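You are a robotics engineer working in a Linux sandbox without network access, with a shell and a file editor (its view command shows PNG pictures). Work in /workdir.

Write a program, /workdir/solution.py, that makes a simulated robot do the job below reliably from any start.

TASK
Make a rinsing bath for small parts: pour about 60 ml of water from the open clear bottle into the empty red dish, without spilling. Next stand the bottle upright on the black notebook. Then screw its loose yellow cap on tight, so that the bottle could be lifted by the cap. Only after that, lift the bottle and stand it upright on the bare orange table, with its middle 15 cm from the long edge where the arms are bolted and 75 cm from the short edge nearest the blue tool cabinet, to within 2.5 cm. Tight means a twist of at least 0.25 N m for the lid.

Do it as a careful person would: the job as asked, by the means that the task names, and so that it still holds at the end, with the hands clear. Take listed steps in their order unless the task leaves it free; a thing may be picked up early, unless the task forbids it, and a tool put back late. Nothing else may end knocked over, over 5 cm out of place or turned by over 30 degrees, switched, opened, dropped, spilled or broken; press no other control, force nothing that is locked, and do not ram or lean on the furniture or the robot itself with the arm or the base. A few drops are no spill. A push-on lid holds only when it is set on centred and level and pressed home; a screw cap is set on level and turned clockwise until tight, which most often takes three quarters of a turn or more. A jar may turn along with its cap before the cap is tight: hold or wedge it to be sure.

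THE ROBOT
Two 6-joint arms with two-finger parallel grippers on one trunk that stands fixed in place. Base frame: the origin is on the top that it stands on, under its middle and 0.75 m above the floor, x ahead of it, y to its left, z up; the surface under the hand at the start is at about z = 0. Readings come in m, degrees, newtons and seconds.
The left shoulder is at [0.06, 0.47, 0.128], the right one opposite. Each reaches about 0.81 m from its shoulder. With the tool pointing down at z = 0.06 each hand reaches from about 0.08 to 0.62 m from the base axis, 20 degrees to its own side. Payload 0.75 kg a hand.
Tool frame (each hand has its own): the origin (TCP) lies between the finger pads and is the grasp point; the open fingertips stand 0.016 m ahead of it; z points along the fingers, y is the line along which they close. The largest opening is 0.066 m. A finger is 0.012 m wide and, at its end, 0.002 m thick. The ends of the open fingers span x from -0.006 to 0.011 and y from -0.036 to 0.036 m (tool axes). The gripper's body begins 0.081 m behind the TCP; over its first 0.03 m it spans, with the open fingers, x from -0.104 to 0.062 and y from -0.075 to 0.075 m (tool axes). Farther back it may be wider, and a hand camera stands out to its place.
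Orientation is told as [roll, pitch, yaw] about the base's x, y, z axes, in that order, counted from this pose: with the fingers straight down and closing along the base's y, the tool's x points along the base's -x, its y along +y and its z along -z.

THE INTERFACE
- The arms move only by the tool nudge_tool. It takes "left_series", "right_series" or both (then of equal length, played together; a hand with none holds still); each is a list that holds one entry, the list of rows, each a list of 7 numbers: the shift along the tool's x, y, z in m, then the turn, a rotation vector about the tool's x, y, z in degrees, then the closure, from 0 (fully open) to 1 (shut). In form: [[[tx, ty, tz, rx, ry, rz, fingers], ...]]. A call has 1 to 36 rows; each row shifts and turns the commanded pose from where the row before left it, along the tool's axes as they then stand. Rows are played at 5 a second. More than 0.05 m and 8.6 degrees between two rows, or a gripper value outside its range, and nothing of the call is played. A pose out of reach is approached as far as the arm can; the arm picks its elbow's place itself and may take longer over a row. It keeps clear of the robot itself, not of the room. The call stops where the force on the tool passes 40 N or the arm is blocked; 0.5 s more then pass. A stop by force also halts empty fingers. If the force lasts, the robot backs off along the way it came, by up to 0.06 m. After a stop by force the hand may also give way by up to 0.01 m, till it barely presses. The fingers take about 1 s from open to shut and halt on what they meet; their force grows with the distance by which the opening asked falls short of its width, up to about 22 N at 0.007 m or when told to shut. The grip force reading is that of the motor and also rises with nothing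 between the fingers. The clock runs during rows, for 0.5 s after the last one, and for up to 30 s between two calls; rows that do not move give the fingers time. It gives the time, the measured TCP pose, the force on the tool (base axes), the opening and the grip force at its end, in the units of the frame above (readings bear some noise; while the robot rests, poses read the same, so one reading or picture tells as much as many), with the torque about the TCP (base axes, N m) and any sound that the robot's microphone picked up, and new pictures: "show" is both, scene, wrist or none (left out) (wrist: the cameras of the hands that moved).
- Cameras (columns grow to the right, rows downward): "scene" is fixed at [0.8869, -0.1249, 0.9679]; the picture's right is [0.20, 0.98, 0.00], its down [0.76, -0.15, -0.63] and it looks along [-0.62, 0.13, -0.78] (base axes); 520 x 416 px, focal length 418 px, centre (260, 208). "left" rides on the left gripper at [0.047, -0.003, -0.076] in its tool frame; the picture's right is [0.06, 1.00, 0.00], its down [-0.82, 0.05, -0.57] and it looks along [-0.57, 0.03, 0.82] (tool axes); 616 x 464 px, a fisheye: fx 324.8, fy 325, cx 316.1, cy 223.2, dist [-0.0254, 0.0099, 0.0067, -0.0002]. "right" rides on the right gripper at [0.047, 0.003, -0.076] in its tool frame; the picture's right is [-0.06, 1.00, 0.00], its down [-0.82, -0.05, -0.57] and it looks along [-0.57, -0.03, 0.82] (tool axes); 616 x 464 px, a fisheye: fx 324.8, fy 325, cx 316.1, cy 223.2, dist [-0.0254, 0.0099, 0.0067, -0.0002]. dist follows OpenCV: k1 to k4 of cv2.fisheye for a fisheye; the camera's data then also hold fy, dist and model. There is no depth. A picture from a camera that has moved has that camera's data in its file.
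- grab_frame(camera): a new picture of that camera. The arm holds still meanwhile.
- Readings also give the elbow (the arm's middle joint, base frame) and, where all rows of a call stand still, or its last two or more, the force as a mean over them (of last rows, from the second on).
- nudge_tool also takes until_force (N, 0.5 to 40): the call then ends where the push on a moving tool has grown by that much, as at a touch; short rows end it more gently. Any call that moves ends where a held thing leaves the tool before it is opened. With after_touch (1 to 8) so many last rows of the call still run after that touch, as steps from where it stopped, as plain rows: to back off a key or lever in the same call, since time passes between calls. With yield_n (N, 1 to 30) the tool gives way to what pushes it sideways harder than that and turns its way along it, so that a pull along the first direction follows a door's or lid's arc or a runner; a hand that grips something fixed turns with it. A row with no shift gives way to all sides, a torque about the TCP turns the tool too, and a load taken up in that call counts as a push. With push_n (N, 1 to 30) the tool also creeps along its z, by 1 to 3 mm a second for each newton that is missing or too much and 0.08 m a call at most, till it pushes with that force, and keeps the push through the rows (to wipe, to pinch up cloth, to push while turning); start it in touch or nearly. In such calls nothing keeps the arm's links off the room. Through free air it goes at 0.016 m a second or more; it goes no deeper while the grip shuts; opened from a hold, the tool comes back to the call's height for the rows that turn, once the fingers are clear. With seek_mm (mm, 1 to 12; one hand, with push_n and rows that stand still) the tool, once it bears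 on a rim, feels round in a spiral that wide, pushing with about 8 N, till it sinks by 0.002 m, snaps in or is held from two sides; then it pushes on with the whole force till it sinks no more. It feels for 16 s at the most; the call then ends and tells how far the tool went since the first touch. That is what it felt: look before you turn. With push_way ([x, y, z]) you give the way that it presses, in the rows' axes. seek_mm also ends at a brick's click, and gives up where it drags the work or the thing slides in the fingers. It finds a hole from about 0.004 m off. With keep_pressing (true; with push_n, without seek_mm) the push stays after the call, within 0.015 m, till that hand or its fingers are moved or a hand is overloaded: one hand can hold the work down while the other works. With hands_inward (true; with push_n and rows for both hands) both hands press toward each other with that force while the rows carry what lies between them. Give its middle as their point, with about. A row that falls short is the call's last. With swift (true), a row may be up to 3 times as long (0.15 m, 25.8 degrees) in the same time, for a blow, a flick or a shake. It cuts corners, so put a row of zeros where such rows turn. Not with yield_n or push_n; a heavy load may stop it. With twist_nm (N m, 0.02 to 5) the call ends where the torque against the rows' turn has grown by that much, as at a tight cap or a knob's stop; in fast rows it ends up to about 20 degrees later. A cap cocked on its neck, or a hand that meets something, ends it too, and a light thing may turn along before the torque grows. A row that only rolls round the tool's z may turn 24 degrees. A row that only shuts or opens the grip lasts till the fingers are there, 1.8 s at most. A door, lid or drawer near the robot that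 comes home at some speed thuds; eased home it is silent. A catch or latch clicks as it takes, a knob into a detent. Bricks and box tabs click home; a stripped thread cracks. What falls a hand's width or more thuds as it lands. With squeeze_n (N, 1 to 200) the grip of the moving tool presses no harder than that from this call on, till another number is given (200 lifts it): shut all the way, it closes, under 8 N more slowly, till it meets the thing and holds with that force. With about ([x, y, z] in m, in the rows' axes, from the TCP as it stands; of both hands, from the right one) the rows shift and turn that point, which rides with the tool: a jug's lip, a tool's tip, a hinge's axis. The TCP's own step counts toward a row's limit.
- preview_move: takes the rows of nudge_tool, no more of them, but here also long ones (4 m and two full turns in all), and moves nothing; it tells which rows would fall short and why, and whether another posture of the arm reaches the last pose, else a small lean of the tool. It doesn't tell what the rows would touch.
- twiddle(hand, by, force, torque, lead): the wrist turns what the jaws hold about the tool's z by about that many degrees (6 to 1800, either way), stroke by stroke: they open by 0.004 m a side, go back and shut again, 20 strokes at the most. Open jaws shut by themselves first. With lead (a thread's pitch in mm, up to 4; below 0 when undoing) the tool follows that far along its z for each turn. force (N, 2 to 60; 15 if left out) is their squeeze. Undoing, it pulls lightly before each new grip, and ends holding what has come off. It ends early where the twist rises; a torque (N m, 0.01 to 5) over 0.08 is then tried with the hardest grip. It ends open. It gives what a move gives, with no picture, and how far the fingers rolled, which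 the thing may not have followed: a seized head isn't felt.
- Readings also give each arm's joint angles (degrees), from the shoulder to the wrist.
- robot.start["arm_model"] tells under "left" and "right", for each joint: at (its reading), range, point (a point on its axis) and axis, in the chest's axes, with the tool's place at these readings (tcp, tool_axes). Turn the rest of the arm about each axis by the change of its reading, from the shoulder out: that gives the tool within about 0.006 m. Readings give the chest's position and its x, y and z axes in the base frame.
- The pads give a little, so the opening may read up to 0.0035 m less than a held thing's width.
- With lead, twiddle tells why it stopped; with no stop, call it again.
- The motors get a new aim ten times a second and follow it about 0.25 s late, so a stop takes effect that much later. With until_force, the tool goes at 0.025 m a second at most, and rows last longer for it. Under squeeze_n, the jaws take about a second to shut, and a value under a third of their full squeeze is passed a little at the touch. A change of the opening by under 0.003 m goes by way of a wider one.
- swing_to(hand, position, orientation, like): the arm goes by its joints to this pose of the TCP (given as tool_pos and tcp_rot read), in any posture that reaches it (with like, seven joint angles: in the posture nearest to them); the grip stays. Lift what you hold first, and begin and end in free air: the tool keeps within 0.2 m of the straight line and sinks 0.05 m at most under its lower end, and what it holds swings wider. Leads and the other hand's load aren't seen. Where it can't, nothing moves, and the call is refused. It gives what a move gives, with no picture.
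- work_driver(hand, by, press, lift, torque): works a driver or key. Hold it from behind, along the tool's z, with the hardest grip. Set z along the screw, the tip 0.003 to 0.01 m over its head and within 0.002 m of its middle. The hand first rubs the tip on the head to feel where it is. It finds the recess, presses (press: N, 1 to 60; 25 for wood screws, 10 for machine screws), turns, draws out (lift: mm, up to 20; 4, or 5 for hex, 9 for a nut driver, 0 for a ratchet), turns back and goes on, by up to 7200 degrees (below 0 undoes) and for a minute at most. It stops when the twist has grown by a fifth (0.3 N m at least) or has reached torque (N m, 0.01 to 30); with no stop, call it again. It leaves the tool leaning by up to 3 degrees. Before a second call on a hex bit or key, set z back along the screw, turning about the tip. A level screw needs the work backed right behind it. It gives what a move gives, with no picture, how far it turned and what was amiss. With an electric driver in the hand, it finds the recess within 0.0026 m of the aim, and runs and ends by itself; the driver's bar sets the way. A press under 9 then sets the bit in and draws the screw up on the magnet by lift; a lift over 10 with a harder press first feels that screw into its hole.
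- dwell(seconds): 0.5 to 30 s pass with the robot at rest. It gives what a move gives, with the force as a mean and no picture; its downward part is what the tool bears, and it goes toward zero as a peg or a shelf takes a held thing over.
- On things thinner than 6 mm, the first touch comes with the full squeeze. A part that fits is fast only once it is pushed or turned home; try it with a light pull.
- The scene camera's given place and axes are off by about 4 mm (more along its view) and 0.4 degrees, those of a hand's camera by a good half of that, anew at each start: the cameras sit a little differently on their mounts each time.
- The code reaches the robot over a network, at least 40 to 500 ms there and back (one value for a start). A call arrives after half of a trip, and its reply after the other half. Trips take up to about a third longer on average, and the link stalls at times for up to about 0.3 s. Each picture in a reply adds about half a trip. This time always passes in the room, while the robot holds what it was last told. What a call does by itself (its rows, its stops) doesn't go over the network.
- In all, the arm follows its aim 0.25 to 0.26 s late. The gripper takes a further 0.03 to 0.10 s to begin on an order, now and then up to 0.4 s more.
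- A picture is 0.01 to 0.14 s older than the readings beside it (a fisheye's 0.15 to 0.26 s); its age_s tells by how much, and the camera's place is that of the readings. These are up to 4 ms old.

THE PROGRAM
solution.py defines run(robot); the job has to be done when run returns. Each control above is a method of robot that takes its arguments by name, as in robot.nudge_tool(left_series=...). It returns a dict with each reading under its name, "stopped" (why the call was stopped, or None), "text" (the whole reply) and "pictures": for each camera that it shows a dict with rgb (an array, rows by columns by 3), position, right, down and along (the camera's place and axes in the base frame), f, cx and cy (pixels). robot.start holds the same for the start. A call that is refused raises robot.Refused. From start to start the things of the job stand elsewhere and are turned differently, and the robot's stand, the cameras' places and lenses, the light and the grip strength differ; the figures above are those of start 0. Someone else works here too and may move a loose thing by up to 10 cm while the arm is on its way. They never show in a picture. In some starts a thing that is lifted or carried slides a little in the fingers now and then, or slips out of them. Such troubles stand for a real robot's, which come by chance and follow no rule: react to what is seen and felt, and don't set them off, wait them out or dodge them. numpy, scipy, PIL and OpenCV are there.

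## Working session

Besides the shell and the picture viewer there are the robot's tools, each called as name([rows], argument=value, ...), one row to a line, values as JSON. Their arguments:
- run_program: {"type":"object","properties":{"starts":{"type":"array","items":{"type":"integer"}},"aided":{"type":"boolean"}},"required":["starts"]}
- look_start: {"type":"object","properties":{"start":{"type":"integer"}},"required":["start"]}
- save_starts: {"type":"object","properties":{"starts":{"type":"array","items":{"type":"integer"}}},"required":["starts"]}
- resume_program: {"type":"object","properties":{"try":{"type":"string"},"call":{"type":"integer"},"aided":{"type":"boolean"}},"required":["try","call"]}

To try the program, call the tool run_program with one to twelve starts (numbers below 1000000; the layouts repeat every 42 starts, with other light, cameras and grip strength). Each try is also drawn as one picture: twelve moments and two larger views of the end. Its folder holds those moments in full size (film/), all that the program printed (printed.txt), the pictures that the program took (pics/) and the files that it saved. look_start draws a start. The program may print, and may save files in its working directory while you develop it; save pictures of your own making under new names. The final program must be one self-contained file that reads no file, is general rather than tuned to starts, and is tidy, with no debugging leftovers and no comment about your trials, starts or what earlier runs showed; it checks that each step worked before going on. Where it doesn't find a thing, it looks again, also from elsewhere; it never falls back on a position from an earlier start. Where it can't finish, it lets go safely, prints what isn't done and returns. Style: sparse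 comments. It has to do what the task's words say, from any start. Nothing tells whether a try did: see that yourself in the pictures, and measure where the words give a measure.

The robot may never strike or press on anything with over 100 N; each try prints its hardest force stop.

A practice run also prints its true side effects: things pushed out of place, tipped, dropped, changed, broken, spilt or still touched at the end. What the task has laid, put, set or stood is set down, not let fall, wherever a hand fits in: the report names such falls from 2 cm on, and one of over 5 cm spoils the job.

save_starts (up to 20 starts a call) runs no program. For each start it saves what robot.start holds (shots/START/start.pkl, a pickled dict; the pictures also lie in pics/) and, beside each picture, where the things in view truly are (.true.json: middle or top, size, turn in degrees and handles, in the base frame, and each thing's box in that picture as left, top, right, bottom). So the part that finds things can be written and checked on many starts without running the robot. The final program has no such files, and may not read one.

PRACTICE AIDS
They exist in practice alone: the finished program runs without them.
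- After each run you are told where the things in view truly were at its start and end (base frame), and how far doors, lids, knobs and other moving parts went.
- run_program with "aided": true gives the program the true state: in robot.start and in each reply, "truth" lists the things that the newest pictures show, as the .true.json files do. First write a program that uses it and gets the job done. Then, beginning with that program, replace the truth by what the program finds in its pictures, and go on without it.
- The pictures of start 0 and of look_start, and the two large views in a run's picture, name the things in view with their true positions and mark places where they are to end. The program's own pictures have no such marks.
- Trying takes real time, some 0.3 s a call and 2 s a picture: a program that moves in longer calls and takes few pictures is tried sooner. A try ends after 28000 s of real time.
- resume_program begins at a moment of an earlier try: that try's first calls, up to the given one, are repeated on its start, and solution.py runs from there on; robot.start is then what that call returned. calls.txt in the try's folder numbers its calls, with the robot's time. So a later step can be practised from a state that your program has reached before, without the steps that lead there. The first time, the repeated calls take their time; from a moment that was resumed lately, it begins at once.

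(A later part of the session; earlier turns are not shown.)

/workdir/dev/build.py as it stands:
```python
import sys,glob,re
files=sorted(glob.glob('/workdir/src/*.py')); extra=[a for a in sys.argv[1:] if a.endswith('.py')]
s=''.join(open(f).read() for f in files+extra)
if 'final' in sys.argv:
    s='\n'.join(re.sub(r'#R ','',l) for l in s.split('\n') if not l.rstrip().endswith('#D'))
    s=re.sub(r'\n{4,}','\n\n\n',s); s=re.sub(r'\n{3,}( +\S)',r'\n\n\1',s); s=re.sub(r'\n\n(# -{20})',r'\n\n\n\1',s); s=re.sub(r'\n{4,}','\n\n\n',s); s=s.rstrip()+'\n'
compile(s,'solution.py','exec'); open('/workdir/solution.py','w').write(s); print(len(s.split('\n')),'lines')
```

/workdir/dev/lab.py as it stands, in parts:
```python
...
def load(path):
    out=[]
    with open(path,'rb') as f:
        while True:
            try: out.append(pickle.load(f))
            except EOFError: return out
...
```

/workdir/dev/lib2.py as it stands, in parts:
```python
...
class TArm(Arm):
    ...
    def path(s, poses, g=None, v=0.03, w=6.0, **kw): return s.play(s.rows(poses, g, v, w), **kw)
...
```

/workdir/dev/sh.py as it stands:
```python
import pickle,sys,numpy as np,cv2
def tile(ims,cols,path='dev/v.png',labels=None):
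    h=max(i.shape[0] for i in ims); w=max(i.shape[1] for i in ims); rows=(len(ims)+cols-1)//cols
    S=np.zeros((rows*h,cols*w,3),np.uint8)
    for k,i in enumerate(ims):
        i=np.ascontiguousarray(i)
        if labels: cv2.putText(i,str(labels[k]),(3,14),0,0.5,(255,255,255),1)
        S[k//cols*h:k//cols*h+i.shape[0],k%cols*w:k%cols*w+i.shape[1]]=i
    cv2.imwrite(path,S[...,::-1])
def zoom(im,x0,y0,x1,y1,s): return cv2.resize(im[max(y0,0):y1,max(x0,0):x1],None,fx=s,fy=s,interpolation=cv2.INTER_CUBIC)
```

```bash
cd /workdir; ls shots/5/pics | head; python - <<'E'
import sys; sys.path.insert(0,'dev')
from lab import *
import json
for f in glob.glob('shots/5/pics/*.true.json'):
    x=json.load(open(f)); print(type(x), [ (t['name'],t.get('centre')) for t in (x if isinstance(x,list) else x.get('things',[])) if t['name'] in ('red parts dish','water bottle')])
for d in ('023_start5','043_start5'):
    L=load(f'runs/{d}/log.pkl')
    print(d,[(i,round(e['t']) if 't' in e else 0,t['centre'][:2]) for i,e in enumerate(L) if isinstance(e,dict) for t in e['truth'] or [] if t['name']=='red parts dish'][:14])
E
grep -h "^TWIST" runs/043_start131/notes.txt runs/043_start2/notes.txt | cut -c1-150
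```

```text
000_left.json
000_left.png
000_left.true.json
000_right.json
000_right.png
000_right.true.json
000_scene.json
000_scene.png
000_scene.true.json
<class 'dict'> [('water bottle', [0.119, -0.184, 0.107]), ('red parts dish', [0.274, -0.418, 0.023])]
<class 'dict'> [('water bottle', [0.119, -0.184, 0.107]), ('red parts dish', [0.274, -0.418, 0.023])]
<class 'dict'> [('water bottle', [0.119, -0.184, 0.107]), ('red parts dish', [0.274, -0.418, 0.023])]
023_start5 [(0, 4, [0.274, -0.418]), (1, 10, [0.274, -0.418]), (2, 12, [0.274, -0.418]), (3, 18, [0.274, -0.418]), (4, 21, [0.274, -0.418]), (5, 25, [0.274, -0.418]), (6, 29, [0.274, -0.418]), (7, 31, [0.274, -0.418]), (8, 39, [0.274, -0.418]), (9, 42, [0.274, -0.418]), (10, 46, [0.274, -0.418]), (11, 53, [0.274, -0.418]), (12, 58, [0.274, -0.418]), (13, 67, [0.274, -0.418])]
043_start5 [(0, 4, [0.274, -0.418]), (1, 10, [0.274, -0.418]), (2, 12, [0.274, -0.418]), (3, 18, [0.274, -0.418]), (4, 21, [0.274, -0.418]), (5, 25, [0.274, -0.418]), (6, 29, [0.274, -0.418]), (7, 31, [0.274, -0.418]), (8, 39, [0.274, -0.418]), (9, 41, [0.274, -0.418]), (10, 49, [0.274, -0.418]), (11, 59, [0.274, -0.418]), (12, 67, [0.274, -0.418]), (13, 72, [0.274, -0.418])]
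TWIST -18 [0.35] 
TWIST 20 [0.4, 0.24] 
TWIST -18 [0.26, 0.31, 0.31, 0.33] 
TWIST 20 [0.27, 0.37, 0.4, 0.39] 
```

```bash
cd /workdir && cp -r src dev/src_v6 && python dev/build.py final && wc -l solution.py && cat solution.py | head -420
```

```text
1310 lines
1309 solution.py
"""Pour 60 ml into the dish, cap the bottle on the notebook, then stand it at its place on the table."""
from contextlib import suppress

import cv2
import numpy as np
from scipy.ndimage import gaussian_filter1d
from scipy.optimize import least_squares
from scipy.spatial.transform import Rotation

UP = np.array([0.0, 0.0, 1.0])


class Failed(Exception):
    pass


# ---------------------------------------------------------------- geometry

def turn(v):
    """Rotation matrix of a rotation vector in degrees."""
    return cv2.Rodrigues(np.radians(np.asarray(v, float)))[0]


def turn_of(R):
    return Rotation.from_matrix(R).as_rotvec(degrees=True)


def Ry(a):
    return turn([0, a, 0])


def Rz(a):
    return turn([0, 0, a])


def tool_axes(heading, down, roll=0.0):
    return Rz(heading) @ Ry(90 + down) @ Rz(roll)


def way(heading):
    return Rz(heading)[:, 0]


def bearing(v):
    return np.degrees(np.arctan2(v[1], v[0]))


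def wrap(a):
    return (a + 180) % 360 - 180


def norm(v):
    return np.linalg.norm(v, axis=-1)


def flat(v):
    return np.array([v[0], v[1], 0.0])


def circle(radius, z=0.0, n=72):
    a = np.linspace(0, 2 * np.pi, n, endpoint=False)
    return np.stack([radius * np.cos(a), radius * np.sin(a), np.full(n, z)], -1)


def grid(centre, half, step):
    axes = [c + np.arange(-h, h + 1e-9, step) if h else [c] for c, h in zip(centre, half)]
    return np.stack(np.meshgrid(*axes, indexing='ij'), -1).reshape(-1, 3)


def robust_fit(residual, x, scale, rounds=5):
    x = np.array(x, float)
    for _ in range(rounds):
        r = residual(x)
        J = np.stack([(residual(x + 1e-5 * e) - r) / 1e-5 for e in np.eye(len(x))], 1)
        w = 1 / np.sqrt(1 + (r / scale) ** 2)
        x -= np.linalg.lstsq(J * w[:, None], r * w, rcond=None)[0]
    return x


# ---------------------------------------------------------------- arms

UPPER_ARM = np.array([0.0595, 0.0, 0.3])
FOREARM, HAND, WRIST_REACH = 0.3, 0.1997, 0.598
OPEN, FINGERTIP = 0.066, 0.016
STIFFNESS = np.array([100, 200, 400, 30, 60, 10.4])  # N m per radian
MOVING_JOINTS = [0, 1, 3, 4, 5, 6]


def camera_pose(picture):
    axes = np.array([picture['right'], picture['down'], picture['along']], float).T
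    return np.array(picture['position'], float), Rotation.from_matrix(axes).as_matrix()


class Arm:
    """Moves one arm by aims in joint space, corrected for its joint offsets and its sag."""

    def __init__(self, robot, side):
        self.robot, self.side = robot, side
        model = robot.start['arm_model'][side]
        self.shoulder = np.array(model['point'][1]) + robot.start['chest position']
        self.range = np.array(model['range'])[MOVING_JOINTS]
        self.offset, self.lift = np.zeros(6), 0.0
        self.read(robot.start)
        self.closure = 0.0
        p, R = self.forward(self.q)
        c, axes = camera_pose(robot.start['pictures'][side])
        self.read_mount = self.mount = (R.T @ (c - p), R.T @ axes)
        self.home = self.q.copy()
        self.resync()

    def forward(self, q):
        swing = Rz(q[0])
        fore = swing @ Ry(q[1] + q[2])
        R = fore @ Rz(q[3]) @ Ry(q[4]) @ Rz(q[5])
        return self.shoulder + swing @ Ry(q[1]) @ UPPER_ARM + fore[:, 2] * FOREARM + R[:, 2] * HAND, R

    def inverse(self, p, R, near):
        wrist = p - R[:, 2] * HAND - self.shoulder
        far, upper = norm(wrist), norm(UPPER_ARM)

        def corner(a, b):
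            return np.degrees(np.arccos(np.clip((a * a + far * far - b * b) / (2 * a * far), -1, 1)))

        lean = np.degrees(np.arccos(wrist[2] / far))
        q2 = lean - corner(upper, FOREARM) - np.degrees(np.arctan2(UPPER_ARM[0], UPPER_ARM[2]))
        fore = lean + corner(FOREARM, upper)
        M = (Rz(bearing(wrist)) @ Ry(fore)).T @ R
        a, b, c = bearing(M[:, 2]), np.degrees(np.arccos(np.clip(M[2, 2], -1, 1))), bearing([-M[2, 0], M[2, 1]])
        steps = [wrap(np.array(w) - near[3:]) for w in ((a, b, c), (a + 180, -b, c + 180))]
        return np.r_[bearing(wrist), q2, fore - q2, near[3:] + min(steps, key=lambda s: np.abs(s).sum())]

    def pose(self, q):
        p, R = self.forward(q)
        return p + UP * self.lift, R

    def solve(self, p, R, near=None):
        return self.inverse(p - UP * self.lift, R, self.goal if near is None else near)

    def facing(self, p, down=90.0, roll=0.0):
        """Joint angles with the tool at p, pointing away from the shoulder and down."""
        heading = bearing(p - self.shoulder)
        return self.solve(p, tool_axes(heading, down, roll), np.array([heading, 0, 90, 0, 100, roll]))

    def sideways(self, p, down):
        """Joint angles with the tool at p, turned to the left far enough for the wrist to stay off the shoulder."""
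        radial = bearing(p - self.shoulder)
        for heading in radial + np.arange(40, 120, 5):
            if norm(flat(p - self.shoulder) - way(heading) * HAND) > 0.16:
                break
        return self.solve(p, tool_axes(heading, down), np.array([radial, 0, 130, 100, 80, -120]))

    def polar(self, radius, heading, z):
        return flat(self.shoulder) + way(heading) * radius + UP * z

    def outside(self, p, radius):
        """The point, moved out from the shoulder if it is nearer than so far."""
        out = flat(p - self.shoulder)
        return p + out * max(radius / norm(out) - 1, 0)

    def over(self, p, z):
        """The point at a height, or as high as the upright tool reaches there."""
        reach = np.sqrt(max(WRIST_REACH ** 2 - norm(flat(p - self.shoulder)) ** 2, 0)) + self.shoulder[2] - HAND
        return flat(p) + UP * np.clip(reach, z - 0.025, z)

    def margin(self, q):
        """Degrees left to the nearest joint limit."""
        q = q - self.offset
        return min(np.minimum(q - self.range[:, 0], self.range[:, 1] - q).min(), q[2] - 20)

    def read(self, reply):
        self.reply = reply
        R = Rotation.from_euler('xyz', reply[self.side + '_tcp_rot'], degrees=True).as_matrix() @ Ry(180)
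        joints = np.array(reply[self.side + '_joint angles'])[MOVING_JOINTS]
        self.q = self.inverse(np.array(reply[self.side + '_tool_pos']), R, joints)
        self.width = reply[self.side + '_width']
        self.force = np.array(reply.get(self.side + '_mean force', reply[self.side + '_ft_force']))
        self.load, self.twist = self.force[2], reply[self.side + '_ft_torque'][2]
        self.p, self.R = self.pose(self.q + self.offset)

    def resync(self):
        self.sent, self.goal, self.trim = self.q.copy(), self.q + self.offset, np.zeros(6)

    @property
    def aim(self):
        return self.pose(self.goal)

    def line(self, poses, step=0.03, swing=6.0):
        q, (p0, R0), path = self.goal, self.aim, []
        for p1, R1 in poses:
            spin = turn_of(R0.T @ R1)
            n = max(1, int(np.ceil(max(norm(p1 - p0) / step, norm(spin) / swing) - 1e-6)))
            for u in np.arange(1, n + 1) / n:
                q = self.solve(p0 + (p1 - p0) * u, R0 @ turn(spin * u), q)
                path.append(q)
            p0, R0 = p1, R1
        return path

    def arc(self, *stations, step=0.03, swing=7.0):
        path = []
        for a, b in zip((self.goal,) + stations, stations):
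            poses = [self.forward(a + (b - a) * u) for u in np.linspace(0, 1, 9)]
            n = 8 * max(max(norm(s[0] - r[0]) / step, norm(turn_of(r[1].T @ s[1])) / swing)
                        for r, s in zip(poses, poses[1:]))
            n = int(max(n, np.abs(b - a).max() / (1.5 * swing))) + 1
            path += [a + (b - a) * i / n for i in range(1, n + 1)]
        return path

    def play(self, path):
        """Follow a path of joint angles. False if the robot stopped on the way."""
        if min(self.margin(q) for q in path) < -1:
            raise Failed('a pose is out of reach')
        for first in range(0, len(path), 36):
            goals = path[first:first + 36]
            sent = [q - self.offset + self.trim for q in goals]
            poses = [self.forward(q) for q in [self.sent] + sent]
            rows = [np.r_[R0.T @ (p1 - p0), turn_of(R0.T @ R1), self.closure].tolist()
                    for (p0, R0), (p1, R1) in zip(poses, poses[1:])]
            self.read(self.robot.nudge_tool(**{self.side + '_series': [rows]}))
            self.goal, self.sent = goals[-1], sent[-1]
            if self.reply['stopped']:
                self.resync()
                return False
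            if 'out of reach' in self.reply['text']:
                self.anchor()
                raise Failed('a pose is out of reach')
        return True

    def anchor(self):
        """Command the pose that the arm stands in, after a row that fell short by an unknown amount."""
        position, orientation, joints = (self.reply[self.side + key] for key in ('_tool_pos', '_tcp_rot', '_joint angles'))
        self.resync()
        self.read(self.robot.swing_to(hand=self.side, position=position, orientation=orientation, like=joints))

    def follow(self, path):
        if not self.play(path):
            raise Failed('the arm was stopped on its way')

    def go(self, p, R=None, step=0.03, swing=6.0):
        self.follow(self.line([(p, self.aim[1] if R is None else R)], step, swing))

    def learn(self, share=1.0):
        self.trim = np.clip(self.trim + share * (self.goal - self.offset - self.q), -4, 4)

    def settle(self, tries=2, within=0.0015):
        for _ in range(tries):
            p, R = self.aim
            if norm(p - self.p) < within and norm(turn_of(self.R.T @ R)) < 0.6:
                break
            self.learn()
            self.play([self.goal])

    def levers(self):
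        """How far the tool goes for a radian of each joint."""
        p = self.forward(self.q)[0]
        return np.array([self.forward(self.q + np.degrees(1e-4) * e)[0] - p for e in np.eye(6)]) / 1e-4

    def coax(self, miss, within=0.0005):
        """Wind up the base and the wrist, which move in jerks, against a level miss. False if there is none."""
        levers = self.levers()[[0, 4], :2]
        short = np.linalg.solve(levers.T, miss[:2]) * norm(levers)
        step = np.sign(short) * np.maximum(0.6 * np.abs(short), 0.0005) * (np.abs(short) > within)
        self.trim[[0, 4]] += np.degrees(step / norm(levers))
        return step.any()

    def steer(self, p):
        for _ in range(20):
            if not self.coax(p - self.p):
                break
            self.follow([self.goal])

    def descend(self, p):
        """Bring the upright tool down closely to p, learning on the way how far it trails."""
        self.go(p + UP * 0.026, step=0.008)
        for above in (0.02, 0.015, 0.011, 0.007, 0.004):
            self.learn(np.array([0.6, 1, 0.4, 0.6, 0.6, 0.6]))
            self.go(p + UP * above, step=0.003)
        self.learn(0.5)
        self.go(p, step=0.002)
        self.steer(p)

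    def roll(self, angle, swing=8.0):
        return self.arc(np.r_[self.goal[:5], angle], swing=swing)

    def touch_down(self, depth, step=0.002):
        """Go down until the tool stops following or bears on something. False if it met nothing."""
        heights, loads, span = [self.p[2]], [self.load], round(0.006 / step)
        for _ in range(int(depth / step)):
            if not self.play(self.line([(self.aim[0] - UP * step, self.aim[1])])):
                return True
            if len(heights) >= span and heights[-span] - self.p[2] < 0.0026:
                return True
            if self.load > max(15, np.median(loads[-5:]) + 7):
                return True
            heights.append(self.p[2])
            loads.append(self.load)
        return False

    def creep_to(self, height):
        for _ in range(20):
            if self.p[2] > height:
                self.go(self.aim[0] - UP * 0.0008)

    def press(self, newtons):
        """Wind up the shoulder and the elbow until the tool bears about so much in its place. False if the robot stopped."""
        for _ in range(7):
            levers = self.levers()[1:3] - self.levers()[4]
            # Friction makes the shoulder read too much and the elbow too little.
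            short = newtons + np.array([3, -3]) - levers @ self.force / levers[:, 2]
            if np.all(np.abs(short) < [2, 5]):
                break
            self.trim[1:3] -= np.degrees(levers[:, 2] * np.clip(short * [0.9, 0.5], -12, 12) / STIFFNESS[1:3])
            if not self.play([self.goal] * 4):
                return False
        return True

    def ease(self):
        self.trim[1:3] = 0
        self.play([self.goal] * 2)

    def grip(self, closure):
        self.closure = closure
        self.play([self.goal])

    def wait(self, seconds):
        self.read(self.robot.dwell(seconds=seconds))

    def picture(self):
        """A new picture and the joint angles at which it was taken."""
        picture = self.robot.grab_frame(camera=self.side)['pictures'][self.side]
        c, axes = camera_pose(picture)
        R = axes @ self.read_mount[1].T
        self.q = self.inverse(c - R @ self.read_mount[0], R, self.q)
        self.p, self.R = self.pose(self.q + self.offset)
        return picture, self.q

    def camera(self, q):
        p, R = self.pose(q + self.offset)
        return p + R @ self.mount[0], R @ self.mount[1]

    def look(self):
        picture, q = self.picture()
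        return View(picture, *self.camera(q), self.width)


# ---------------------------------------------------------------- pictures

OPEN_FINGERS = np.array([[(0, 232), (218, 140), (228, 200), (160, 464), (0, 464)],
                         [(616, 222), (400, 134), (394, 196), (462, 464), (616, 464)]])
HALF_SHUT_FINGERS = np.array([[(0, 255), (255, 148), (264, 195), (235, 464), (0, 464)],
                              [(616, 245), (365, 143), (358, 192), (388, 464), (616, 464)]])


class View:
    """A hand camera's picture, with the camera's place c and axes R."""

    def __init__(self, picture, c, R, width=OPEN):
        self.img = picture['rgb'].astype(np.float32)
        self.c, self.R = c, R
        self.f = np.array([picture['f'], picture['fy']])
        self.middle = np.array([picture['cx'], picture['cy']])
        self.dist = np.r_[picture['dist'][::-1], 1.0]
        self.clear = np.zeros(self.img.shape[:2], np.float32)
        self.clear[3:-3, 3:-3] = 1
        cv2.fillPoly(self.clear, np.int32(HALF_SHUT_FINGERS + (OPEN_FINGERS - HALF_SHUT_FINGERS) * (2 * width / OPEN - 1)), 0)

    def hide(self, points):
        """Leave out what lies behind a convex thing."""
        cv2.fillConvexPoly(self.clear, cv2.convexHull(np.int32(self.project(points))), 0)
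        return self

    def project(self, points):
        X = (points - self.c) @ self.R
        r = np.hypot(X[..., 0], X[..., 1]) + 1e-12
        t = np.arctan2(r, X[..., 2])
        return X[..., :2] * (t * np.polyval(self.dist, np.minimum(t * t, 2)) / r)[..., None] * self.f + self.middle

    def scale(self, point):
        """Pixels per metre at a point."""
        return self.f[0] / norm(point - self.c)

    def red(self):
        r, g, b = cv2.split(self.img + 6)
        return np.minimum(r - g, r - 2 * g + b) / (r + g + b)

    def yellow(self):
        r, g, b = cv2.split(self.img + 8)
        return np.clip((np.minimum(g, 1.1 * r) * 2 - r - b) / (r + g + b), -0.05, 1)

    def gold(self):
        r, g, b = cv2.split(self.img)
        return np.minimum(r, 1.3 * g) - b

    def grey(self):
        r, _, b = cv2.split(blur(self.img, 1) + 5)
        return -np.abs(np.log(b / r) + 0.05)


def sample(img, uv):
    points = np.float32(uv).reshape(-1, 2)
    padded = np.vstack([points, np.zeros((-len(points) % 1000, 2), np.float32)]).reshape(-1, 1000, 2)
    values = cv2.remap(img, padded, None, cv2.INTER_LINEAR, borderMode=cv2.BORDER_REPLICATE)
    return values.reshape(-1, *img.shape[2:])[:len(points)].reshape(uv.shape[:-1] + img.shape[2:])


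def blur(img, sigma):
    return cv2.GaussianBlur(img, (0, 0), sigma)


def silhouette(view, centre, points, n=72):
    """Points along the outline of a convex thing, as offsets from its centre."""
    rays = centre + points - view.c
    axes = np.linalg.svd((centre - view.c)[None])[2]
    plane = rays @ axes[1:].T / (rays @ axes[0])[:, None]
    hull = cv2.convexHull(np.float32(plane * 1000), returnPoints=False)[:, 0]
    hull = np.r_[hull, hull[0]]
    length = np.r_[0, np.cumsum(norm(np.diff(plane[hull], axis=0)))]
    at = (np.arange(n) + 0.5) / n * length[-1]
    return np.stack([np.interp(at, length, points[hull, k]) for k in range(3)], 1)
```

```bash
cd /workdir && sed -n 420,880p solution.py
```

```text
def outward(uv):
    normal = (np.roll(uv, -1, 0) - np.roll(uv, 1, 0))[:, ::-1] * [1, -1]
    normal /= norm(normal)[:, None] + 1e-9
    return normal * np.sign(((uv - uv.mean(0)) * normal).sum())


def summit(t, score):
    """Place and height of each row's highest peak."""
    i = np.clip(np.argmax(score, 1), 1, len(t) - 2)
    a, b, c = (score[np.arange(len(score)), i + k] for k in (-1, 0, 1))
    shift = np.clip(0.5 * (a - c) / np.minimum(a - 2 * b + c, -1e-9), -1, 1)
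    return t[i] + (t[1] - t[0]) * shift, b * ((b >= a) & (b >= c))


def trace(view, feature, uv, reach, ridge):
    """Where a feature falls off (or peaks) across a closed curve of the picture."""
    normal = outward(uv)
    t = np.arange(-reach, reach + 0.1, 0.5)
    lines = uv[:, None] + t[:, None] * normal[:, None]
    along = (normal[:, ::-1] * [1, -1])[:, None]
    profile = sum(sample(feature, lines + k * along) for k in (-1, 0, 1)) / 3
    score = gaussian_filter1d(profile, 1.6, axis=1, order=0 if ridge else 1, mode='nearest')
    shift, strength = summit(t, score if ridge else -2 * score)
    return uv + shift[:, None] * normal, normal, strength, sample(view.clear, lines).min(1) > 0.5


def placed(pose, points):
    return pose[:3] + points @ turn(pose[3:]).T


def fit_curve(view, feature, curve, pose, free, reach, least, ridge=False, use=None):
    """Refine the free parts of a pose (indices, or directions) so that a curve lies on the picture's edges.

    Gives the pose, the share of the curve in sight, and the share of that which fits."""
    free = np.eye(6)[list(free)] if np.ndim(free) == 1 else np.c_[free, 0 * free]
    for reach in (reach, (reach + 3) / 2, 3.5, 3):
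        points = curve(pose) if callable(curve) else curve
        found, normal, strength, seen = trace(view, feature, view.project(placed(pose, points)), reach, ridge)
        if use is not None:
            seen &= use(placed(pose, points))
        good = seen & (strength > least)
        if good.sum() < 12:
            return pose, seen.mean(), 0.0

        def miss(trial):
            return ((view.project(placed(trial, points)) - found) * normal).sum(1)[good]

        pose = pose + robust_fit(lambda x: miss(pose + x @ free), np.zeros(len(free)), reach / 5) @ free
    return pose, seen.mean(), (np.abs(miss(pose)) < 1.2).sum() / seen.sum()


def search(view, feature, centres, inside, outside=None):
    """The centre at which a feature is highest on some points, against others round them. The middle ones are favoured."""
    def mean(points):
        uv = view.project(centres[:, None] + points)
        clear = sample(view.clear, uv)
        return (sample(feature, uv) * clear).sum(1) / (clear.sum(1) + 1e-6), clear.mean(1)

    score, clear = mean(inside)
    if outside is not None:
        around, clear_around = mean(outside)
        score, clear = score - around, np.minimum(clear, clear_around + 0.1)
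    score = np.where(clear > 0.55, score * np.minimum(clear + 0.2, 1), -1)
    best = np.argmax(score * (1 - norm(centres - centres.mean(0))))
    return centres[best], score[best]


# ---------------------------------------------------------------- finding things

DISH_RADIUS, DISH_TOP = 0.064, 0.041
CAP_RADIUS, CAP_HEIGHT = 0.0157, 0.013
RING_RADIUS, BAR_LENGTH, RING_HEIGHT, BOTTLE_HEIGHT = 0.015, 0.0312, 0.2035, 0.213
LABEL_MIDDLE, LABEL_HALF, SHOULDER_HEIGHT = 0.09, 0.03, 0.135
BOOK_HALF, BOOK_TOP, BOOK_THICK = np.array([0.0525, 0.074]), 0.019, 0.011
CAP = np.vstack([circle(r, z) for r, z in ((0.0157, 0), (0.0157, 0.0113), (0.0152, 0.0125), (0.014, 0.013))])


def fit_dish(view, *poses, reach=12):
    """The dish's rim, refined from the best of some guesses."""
    redness = view.img[..., 0] - view.img[..., 1]
    pose, seen, fits = max((fit_curve(view, redness, circle(DISH_RADIUS), pose, range(5), reach, 3) for pose in poses),
                           key=lambda fit: fit[2])
    return pose if seen > 0.55 and fits > 0.7 else None


def find_dish(view, near, half, rise=0.0):
    """Pose of the dish's rim."""
    centres = grid(near, [half, half, rise], 0.006)
    inside = np.vstack([circle(0.055, n=16), circle(0.03, n=6)])
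    centre, score = search(view, blur(np.clip(view.red(), 0, 0.3), 2), centres, inside, circle(0.078, 0.004, 16))
    if score < 0.1:
        return None
    redness = blur(view.img[..., 0] - view.img[..., 1], 1.5)
    inside, outside = circle(DISH_RADIUS - 0.003, n=24), circle(DISH_RADIUS + 0.004, n=24)
    guesses = [search(view, redness, grid(view.c + (centre - view.c) * far, [0.03, 0.03, 0], 0.003), inside, outside)[0]
               for far in (1.0, 1.05, 1.1, 1.15, 0.95)]
    return fit_dish(view, *(np.r_[guess, 0, 0, 0] for guess in guesses), reach=8)


def water_in(view, rim):
    """Millilitres in the dish, from where the water's edge stands on its far wall."""
    angles = np.radians(bearing(rim[:3] - view.c) + np.linspace(-50, 50, 101))[:, None]
    z = np.arange(-0.0308, -0.008, 0.0002)
    radius = 0.0625 + 0.26 * z
    wall = np.stack([radius * np.cos(angles), radius * np.sin(angles), z + 0 * angles], -1)
    rise = gaussian_filter1d(np.median(sample(view.red(), view.project(placed(rim, wall))), 0), 4, order=1)
    level, strength = summit(z, rise[None])
    return (level[0] + 0.0311) * 1e4 if strength[0] > 0.0037 else 0.0


def cap_outline(view):
    return lambda pose: silhouette(view, pose[:3], CAP)


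def fit_cap(view, centre, free=range(3), reach=8):
    # Off the table, the ceiling hides the inner edge between the cap's top and its paler wall.
    yellow = np.minimum(view.yellow(), 0.1 if centre[2] > RING_HEIGHT else 1)
    pose, seen, fits = fit_curve(view, yellow, cap_outline(view), np.r_[centre, 0, 0, 0], free, reach, 0.006)
    return pose[:3] if seen > 0.6 and fits > 0.6 else None


def fit_cap_top(view, centre, free, least):
    """The cap on the bottle, by the upper part of its outline."""
    pose, seen, fits = fit_curve(view, view.yellow(), cap_outline(view), np.r_[centre, 0, 0, 0], free, 10, 0.006,
                                 use=lambda points: points[:, 2] > points[:, 2].min() + 0.006)
    return pose[:3] if seen > 0.25 and fits > least else None


def find_cap(view, near, half, free=(0, 1)):
    """Middle of the cap's underside, on the table or on the bottle."""
    inside = np.vstack([circle(0.012, 0.011, 10), circle(0.005, 0.011, 3)])
    yellow, (r, g, b) = view.yellow(), cv2.split(view.img)
    table = np.median(np.r_[0.04, yellow[(r > 1.15 * g) & (g > 1.3 * b) & (r < 1.6 * g) & (view.clear > 0)]])
    centre, score = search(view, blur(np.clip(yellow - table, 0, 0.075), 1), grid(near, [half, half, 0], 0.003), inside,
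                           circle(0.026, 0.011, 12))
    if score < 0.03:
        return None
    if near[2] < 0.1:
        return fit_cap(view, centre, free)
    found = fit_cap_top(view, centre, range(3), 0.8)
    if found is None or abs(found[2] - near[2]) > 0.028:
        return None
    return view.c + (found - view.c) * (near[2] - view.c[2]) / (found[2] - view.c[2])


def find_cap_side(view, near):
    """Middle of the cap's underside from about its own height."""
    middle = UP * CAP_HEIGHT / 2
    outline = silhouette(view, near, CAP, 24) - middle
    centres = near + grid([0, 0, 0], [0.012, 0.024, 0.014], 0.002) @ Rz(bearing(near - view.c)).T
    # The ring right under the cap is as yellow, so the lower edge does not count.
    centre, score = search(view, view.gold(), centres, middle + 0.85 * outline, middle + 1.2 * outline[outline[:, 2] > -0.005])
    pose, _, fits = fit_curve(view, view.gold(), cap_outline(view), np.r_[centre, 0, 0, 0], range(3), 0.003 * view.scale(near), 3,
                              use=lambda points: points[:, 2] > points[:, 2].min() + 0.002)
    return pose[:3] if score > 30 and fits > 0.55 and norm(pose[:3] - near) < 0.03 else None


def ring_band(view, centre):
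    """How much yellower each pixel is than its surroundings, for bands as thin as the ring."""
    size = 2 * int(0.004 * view.scale(centre) + 1.5) + 1
    return cv2.morphologyEx(blur(view.yellow(), max(0.8, size / 12)), cv2.MORPH_TOPHAT,
                            cv2.getStructuringElement(cv2.MORPH_ELLIPSE, (size, size)))


def near_side(view, centre, points):
    """Which points of the ring are not behind the neck."""
    return (points - centre) @ (view.c - centre) > -0.3 * RING_RADIUS * norm(view.c - centre)


def fit_ring(view, centre, free=range(3), reach=8):
    pose, seen, fits = fit_curve(view, ring_band(view, centre), circle(RING_RADIUS), np.r_[centre, 0, 0, 0], free,
                                 reach, 0.025, True, lambda points: near_side(view, centre, points))
    return pose[:3] if seen > 0.2 and fits > 0.6 else None


def find_ring(view, near, half, rise=0.0, free=(0, 1)):
    """Middle of the yellow ring on the bottle's neck."""
    gold = view.gold()
    # Where the label's green meets the table's orange, a band looks yellow too, but dull.
    band = np.minimum(ring_band(view, near), 0.1) * (gold > 0.5 * np.percentile(gold[view.clear > 0], 90))
    centre, score = search(view, band, grid(near, [half, half, rise], 0.002), circle(RING_RADIUS, n=20),
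                           circle(RING_RADIUS + 0.006, n=12))
    return fit_ring(view, centre, free, 5) if score > 0.025 else None


def find_ring_side(view, near):
    """Middle of the ring from about its own height, where it shows as a bar."""
    side, step = way(bearing(near - view.c) + 90), 0.00025
    across, up = np.arange(-0.04, 0.04, step), np.arange(-0.018, 0.018, step)
    gold = sample(view.gold(), view.project(near + across[:, None] * side + up[:, None, None] * UP))
    bar = cv2.morphologyEx(blur(gold, 2), cv2.MORPH_TOPHAT, np.ones((41, 1)))
    row, column = np.unravel_index(np.argmax(cv2.blur(bar, (110, 9))), bar.shape)
    slope = gaussian_filter1d(bar[max(row - 6, 0):row + 7].mean(0), 3, order=1)
    ends, strength = summit(across, np.array([slope * (across < across[column] - 0.008),
                                              -slope * (across > across[column] + 0.008)]))
    found = view.c + (near + ends.mean() * side + up[row] * UP - view.c) * BAR_LENGTH / (ends[1] - ends[0])
    return found if strength.min() > 2 and norm(found - near) < 0.025 else None


class Label:
    """Follows the print on a held bottle's label, to tell how the bottle sits in the fingers.

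    A hold is the grip's height on the bottle, how far the bottle's axis is ahead of it, and the tool's pitch to it."""
    HEIGHTS, ANGLES = np.arange(-0.085, 0.065, 0.0005), np.radians(np.arange(118, 243, 2))

    def __init__(self, view, p, R, hold):
        rows = np.flatnonzero(np.abs(self.HEIGHTS + hold[0] - LABEL_MIDDLE) < LABEL_HALF)
        self.print = self.unroll(view, p, R, *hold[1:])[rows, 6:-6]
        self.foot = hold[0] + self.HEIGHTS[rows[0]]

    def unroll(self, view, p, R, depth, pitch):
        x, y, z = np.broadcast_arrays(0.031 * np.cos(self.ANGLES) + depth, 0.031 * np.sin(self.ANGLES), self.HEIGHTS[:, None])
        uv = view.project(p + np.stack([x, y, z], -1) @ tool_axes(0, pitch) @ R.T)
        strip = np.log(sample(view.img, uv)[..., 0] + 10)
        return np.float32(np.tanh((blur(strip, 1.2) - blur(strip, 4)) / 0.15) * (uv[..., 1] > 2))

    def hold(self, view, p, R):
        def match(depth, pitch):
            likeness = cv2.matchTemplate(self.unroll(view, p, R, depth, pitch), self.print, cv2.TM_CCORR).max(1)
            # On a plain part of the label, depth and pitch look alike; the smaller depth is then the likelier.
            score = likeness.max() / (self.print ** 2).sum() - 10 * abs(depth)
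            return score, self.foot - self.HEIGHTS[np.argmax(likeness)], depth, pitch

        best = 0, 0, 0.0, 35.0
        for depth_step, pitch_step, n in ((0.003, 5.0, 7), (0.001, 1.0, 5)):
            best = max(match(best[2] + i * depth_step, best[3] + j * pitch_step)
                       for i in range(-4, 5) for j in range(-n, n + 1))
        return best[1:] if best[0] > 0.36 else None


def rectangle(half, z=0.0, n=6):
    corners = np.array([(1, 1), (-1, 1), (-1, -1), (1, -1), (1, 1)]) * half
    at = np.arange(4 * n) / n
    return np.stack([np.interp(at, range(5), corners[:, 0]), np.interp(at, range(5), corners[:, 1]), 0 * at + z], 1)


def fit_book(view, pose, free=(0, 1, 5)):
    box = np.vstack([rectangle(BOOK_HALF, z, 1) for z in (0, -BOOK_THICK)])

    def outline(pose):
        R = turn(pose[3:])
        return silhouette(view, pose[:3], box @ R.T) @ R

    pose, seen, fits = fit_curve(view, view.grey(), outline, pose, free, 12, 0.03)
    return pose if seen > 0.5 and fits > 0.4 else None


def find_book(view, near, half, turns=range(0, 180, 12), least=0.2, free=(0, 1, 5)):
    """Pose of the notebook's cover."""
    grey = blur(np.clip(view.grey(), -0.5, -0.2), 2)
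    inside = np.vstack([rectangle(BOOK_HALF - 0.01, n=4), rectangle(BOOK_HALF / 2, n=1)])
    outside, centres = rectangle(BOOK_HALF + 0.018, n=4), grid(near, [half, half, 0], 0.008)
    (centre, score), yaw = max(((search(view, grey, centres, inside @ Rz(a).T, outside @ Rz(a).T), a) for a in turns),
                               key=lambda found: found[0][1])
    return fit_book(view, np.r_[centre, 0, 0, yaw], free) if score > least else None


def find_table_edge(view, near, facing):
    """A point on the edge that faces a bearing, and its normal. The top is yellower than the floor."""
    r, g, b = cv2.split(blur(view.img, 1) + 4)
    orange = cv2.erode(np.float32((r > 1.1 * g) & (g > 1.25 * b) & (g > 0.5 * np.median(g)) & (view.clear > 0)),
                       np.ones((9, 9)))
    across, along, lines = np.arange(-0.13, 0.13, 0.001), np.arange(-0.12, 0.12, 0.003), []
    for a in facing + np.arange(-6, 6.1, 0.5):
        uv = view.project(near + along[:, None, None] * way(a + 90) + across[:, None] * way(a))
        fall = -gaussian_filter1d(sample(np.log(g / r), uv), 2.5, axis=1, order=1, mode='nearest')
        score = (np.clip(fall, -0.02, 0.02) * sample(orange, uv)).mean(0)
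        lines.append((score.max(), near + way(a) * across[np.argmax(score)], way(a)))
    score, point, normal = max(lines, key=lambda line: line[0])
    return (point, normal) if score > 0.003 else None


# ---------------------------------------------------------------- survey

# Each thing's finder, with the middle and half width of the part of the table that is searched for it.
THINGS = {
    'dish': (find_dish, np.array([0.27, -0.35, DISH_TOP]), 0.24),
    'cap': (find_cap, np.array([0.12, -0.28, 0.0]), 0.2),
    'notebook': (find_book, np.array([0.4, -0.32, BOOK_TOP]), 0.22),
    'bottle': (find_ring, np.array([0.08, -0.18, RING_HEIGHT]), 0.2),
}
JOINT_DOUBT = np.array([0.7, 0.7, 4, 4, 4])


def calibrate(arm, shots):
    """Find the joint offsets and camera mount with which all pictures agree. Gives the things' places."""
    places = {}
    for _ in range(2):
        sightings = []
        for picture, q in shots:
            view = View(picture, *arm.camera(q))
            for name, (find, middle, half) in THINGS.items():
                found = find(view, places[name], 0.12) if name in places else find(view, middle, half)
                if found is not None:
                    sightings.append((name, q, found[:3], (found[:3] - view.c) @ view.R))
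        names = sorted({s[0] for s in sightings})
        if len(sightings) < 5:
            raise Failed('too little of the table is to be seen')

        def misfit(x):
            arm.offset, arm.lift = np.r_[0, x[:5] * JOINT_DOUBT], x[5] * 0.003
            arm.mount = (arm.read_mount[0] + x[6:9] * 0.0015, arm.read_mount[1] @ turn(x[9:12] * 0.2))
            places.update({name: np.r_[xy / 100, THINGS[name][1][2]] for name, xy in zip(names, x[12:].reshape(-1, 2))})
            errors = []
            for name, q, _, measured in sightings:
                c, R = arm.camera(q)
                expected = (places[name] - c) @ R
                error = (expected / norm(expected) - measured / norm(measured)) / 0.004
                error = np.r_[error, (name == 'dish') * (norm(expected) / norm(measured) - 1) / 0.006]
                errors.append(error / (1 + error @ error / 9) ** 0.4)
            return np.concatenate([x[:12]] + errors)

        guess = [np.median([s[2][:2] for s in sightings if s[0] == name], 0) * 100 for name in names]
        misfit(least_squares(misfit, np.concatenate([np.zeros(12)] + guess), max_nfev=40).x)
    arm.read(arm.reply)
    arm.goal = arm.sent - arm.trim + arm.offset
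    return places


# ---------------------------------------------------------------- the job

VOLUME = 60.0
FROM_LONG_EDGE, FROM_SHORT_EDGE = 0.15, 0.75
TIGHT = 0.25

# Places of the hand for looking: distance and bearing from the shoulder, height, pitch and roll.
LOOKOUTS = [(0.22, 15, 0.33, 103, 0), (0.2, 35, 0.29, 105, 0), (0.33, 25, 0.33, 90, -140), (0.28, 55, 0.35, 100, -60),
            (0.24, 75, 0.33, 100, 60), (0.22, 82, 0.35, 100, 0), (0.2, 100, 0.37, 100, 0)]
CORNER_LOOKOUTS = [(0.33, -95, 0.33, 100, 0), (0.34, -88, 0.28, 92, 0)]
SENTRY = np.array([0.2, -0.07, 0.3])  # where the left hand looks on from, above the bottle's height
LANE = 0.175  # lower down it comes in along this x, between the pole and the rover
TRAVEL_HEIGHT, CARRY_HEIGHT = 0.3, 0.095
GRIP_HEIGHT, GRIP_PITCH = 0.086, 20.0  # just above the centre of mass, so that a slip rights the bottle and does not tip it
PRESS, SNUG = 31.0, 0.16
RIM_ABOVE_RING = 0.0125


class Job:
    def __init__(self, robot):
        self.arm, self.eye = Arm(robot, 'right'), Arm(robot, 'left')
        self.places, self.goal = {}, None
        self.sentry, self.sighted, self.doubted = None, {}, {}
        self.held, self.taken_from = None, None
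        self.hold, self.label, self.cap_in_hand = None, None, None
        self.fingertip, self.overshoot = FINGERTIP, np.zeros(3)
        self.capped = self.troubled = False

    # ---- looking

    def lookout(self, radius, heading, z, down, roll):
        arm = self.arm
        return np.minimum(arm.facing(arm.polar(radius, heading, z), down, roll), arm.range[:, 1] + arm.offset - 2)

    def overlook(self, point):
        arm = self.arm
        far = norm(flat(point - arm.shoulder))
        radius = np.clip(far, 0.2, 0.3)
        down = min(np.degrees(np.arctan2(0.33 - point[2], far - radius)) + 10, 105)
        return self.lookout(radius, bearing(point - arm.shoulder), 0.33, down, 0)

    def look_from(self, q):
        self.arm.follow(self.arm.arc(q))
        return self.arm.look()

    def locate(self, name):
        find, middle, _ = THINGS[name]
        near = self.places.get(name, middle)[:3]
        for q in [self.overlook(near)] + [self.lookout(*place) for place in LOOKOUTS]:
            found = find(self.look_from(q), near, 0.2)
            if found is not None and norm(found[:3] - near) > 0.03:
                found = find(self.look_from(self.overlook(found[:3])), found[:3], 0.03)
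            if found is not None:
                self.places[name] = found
                return found
        raise Failed(f'the {name} is not to be seen')

    def pinpoint(self, fit, guess, rolls, by_size):
        """Place of a thing under the hand, from pictures at several rolls. Also trues up the camera's mount."""
        arm, rows, sides = self.arm, [[0, 0, 0, 0 if by_size else 3, 0]], [[0]]
        for angle in rolls:
            arm.follow(arm.roll(angle))
            arm.settle(2, 0.004)
            view = self.look()
            found = fit(view, guess)
            if found is None:
                raise Failed('a thing under the hand went out of sight')
            axes = np.linalg.svd((found - view.c)[None])[2] * [[0.3 if by_size else 0], [1], [1]]
            rows.append(np.c_[axes, -axes @ arm.R[:, :2]])
            sides.append(axes @ found)
        x, misfit = np.linalg.lstsq(np.vstack(rows), np.concatenate(sides), rcond=None)[:2]
        if misfit[0] > 0.002 ** 2 or abs(x[2] - guess[2]) > 0.012:
            raise Failed('the pictures of a thing under the hand disagree')
        arm.mount = (arm.mount[0] + [x[3], x[4], 0], arm.mount[1])
        return x[:3]

    def look(self):
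        arm = self.arm
        view = arm.look()
        if self.held == 'cap':
            view.hide(arm.p + (self.cap_in_hand + CAP * [1.04, 1.04, -1]) @ arm.R.T)
        return view

    def survey(self):
        arm, shots = self.arm, []
        for place in CORNER_LOOKOUTS[:1] + LOOKOUTS:
            arm.follow(arm.arc(self.lookout(*place)))
            shots.append(arm.picture())
        self.places = calibrate(arm, shots[1:])
        long = self.table_edge(shots[-2], LOOKOUTS[:3:-1], arm.shoulder + [-0.17, 0.25, 0], 180)
        short = self.table_edge(shots[0], CORNER_LOOKOUTS[::-1], arm.shoulder + [0, -0.5, 0], -90)
        self.goal = np.linalg.solve([long[1], short[1], UP],
                                    [long[0] @ long[1] - FROM_LONG_EDGE, short[0] @ short[1] - FROM_SHORT_EDGE, 0])

    def table_edge(self, shot, lookouts, near, facing):
        edge = find_table_edge(View(shot[0], *self.arm.camera(shot[1])), flat(near), facing)
        for place in lookouts:
            edge = edge or find_table_edge(self.look_from(self.lookout(*place)), flat(near), facing)
        if edge is None:
            raise Failed('an edge of the table is not to be seen')
        return edge

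    # ---- the left hand's camera, which sees what the carried bottle hides from the right one

    def move_eye(self, q):
        eye = self.eye
        if np.abs(eye.goal - q).max() > 0.1:
            folded = [np.r_[b[0], eye.home[1:]] for a, b in ((eye.goal, q), (q, eye.goal)) if abs(a[0] - eye.home[0]) < 20]
            eye.follow(eye.arc(*folded, q))

    def sight(self, *names):
        """Find things, and note how they look from the sentry's place, to tell later whether they have been moved."""
        for name in names:
            self.locate(name)
        self.arm.follow(self.arm.arc(self.arm.home))
        ahead = np.mean([self.places[name][:3] for name in names], 0) - SENTRY
        down = np.degrees(np.arctan2(-ahead[2], norm(ahead[:2]))) + 11
        self.sentry = self.eye.solve(SENTRY, tool_axes(bearing(ahead), down), self.eye.home)
        self.move_eye(self.sentry)
        view, book = self.eye.look(), self.places['notebook']
        self.sighted['notebook'] = find_book(view, book[:3], 0.048, [book[5]], 0.1, (0, 1, 2, 5))
        if 'dish' in names:
            self.sighted['dish'] = find_dish(view, self.places['dish'][:3], 0.06)
        self.move_eye(self.eye.home)

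    def check_place(self, name, fit):
        before, place = self.sighted[name], self.places[name]
        # A thing that was in doubt once and has been found in the same place since needs no second look.
        if before is None or norm((self.doubted.get(name, np.inf) - place)[:2]) < 0.01:
            return
        # Only coming by the same way does the hand end in the same place.
        self.move_eye(self.eye.home)
        self.move_eye(self.sentry)
        now = fit(self.eye.look(), before)
        if now is None or norm((now - before)[:2]) > 0.012:
            self.doubted[name] = place
            raise Failed(f'the {name} is not where it was seen')

    def watch(self, dish):
        eye = self.eye
        for down, distance in ((50, 0.22), (44, 0.24), (38, 0.26), (36, 0.28), (36, 0.31), (36, 0.35), (36, 0.4)):
```

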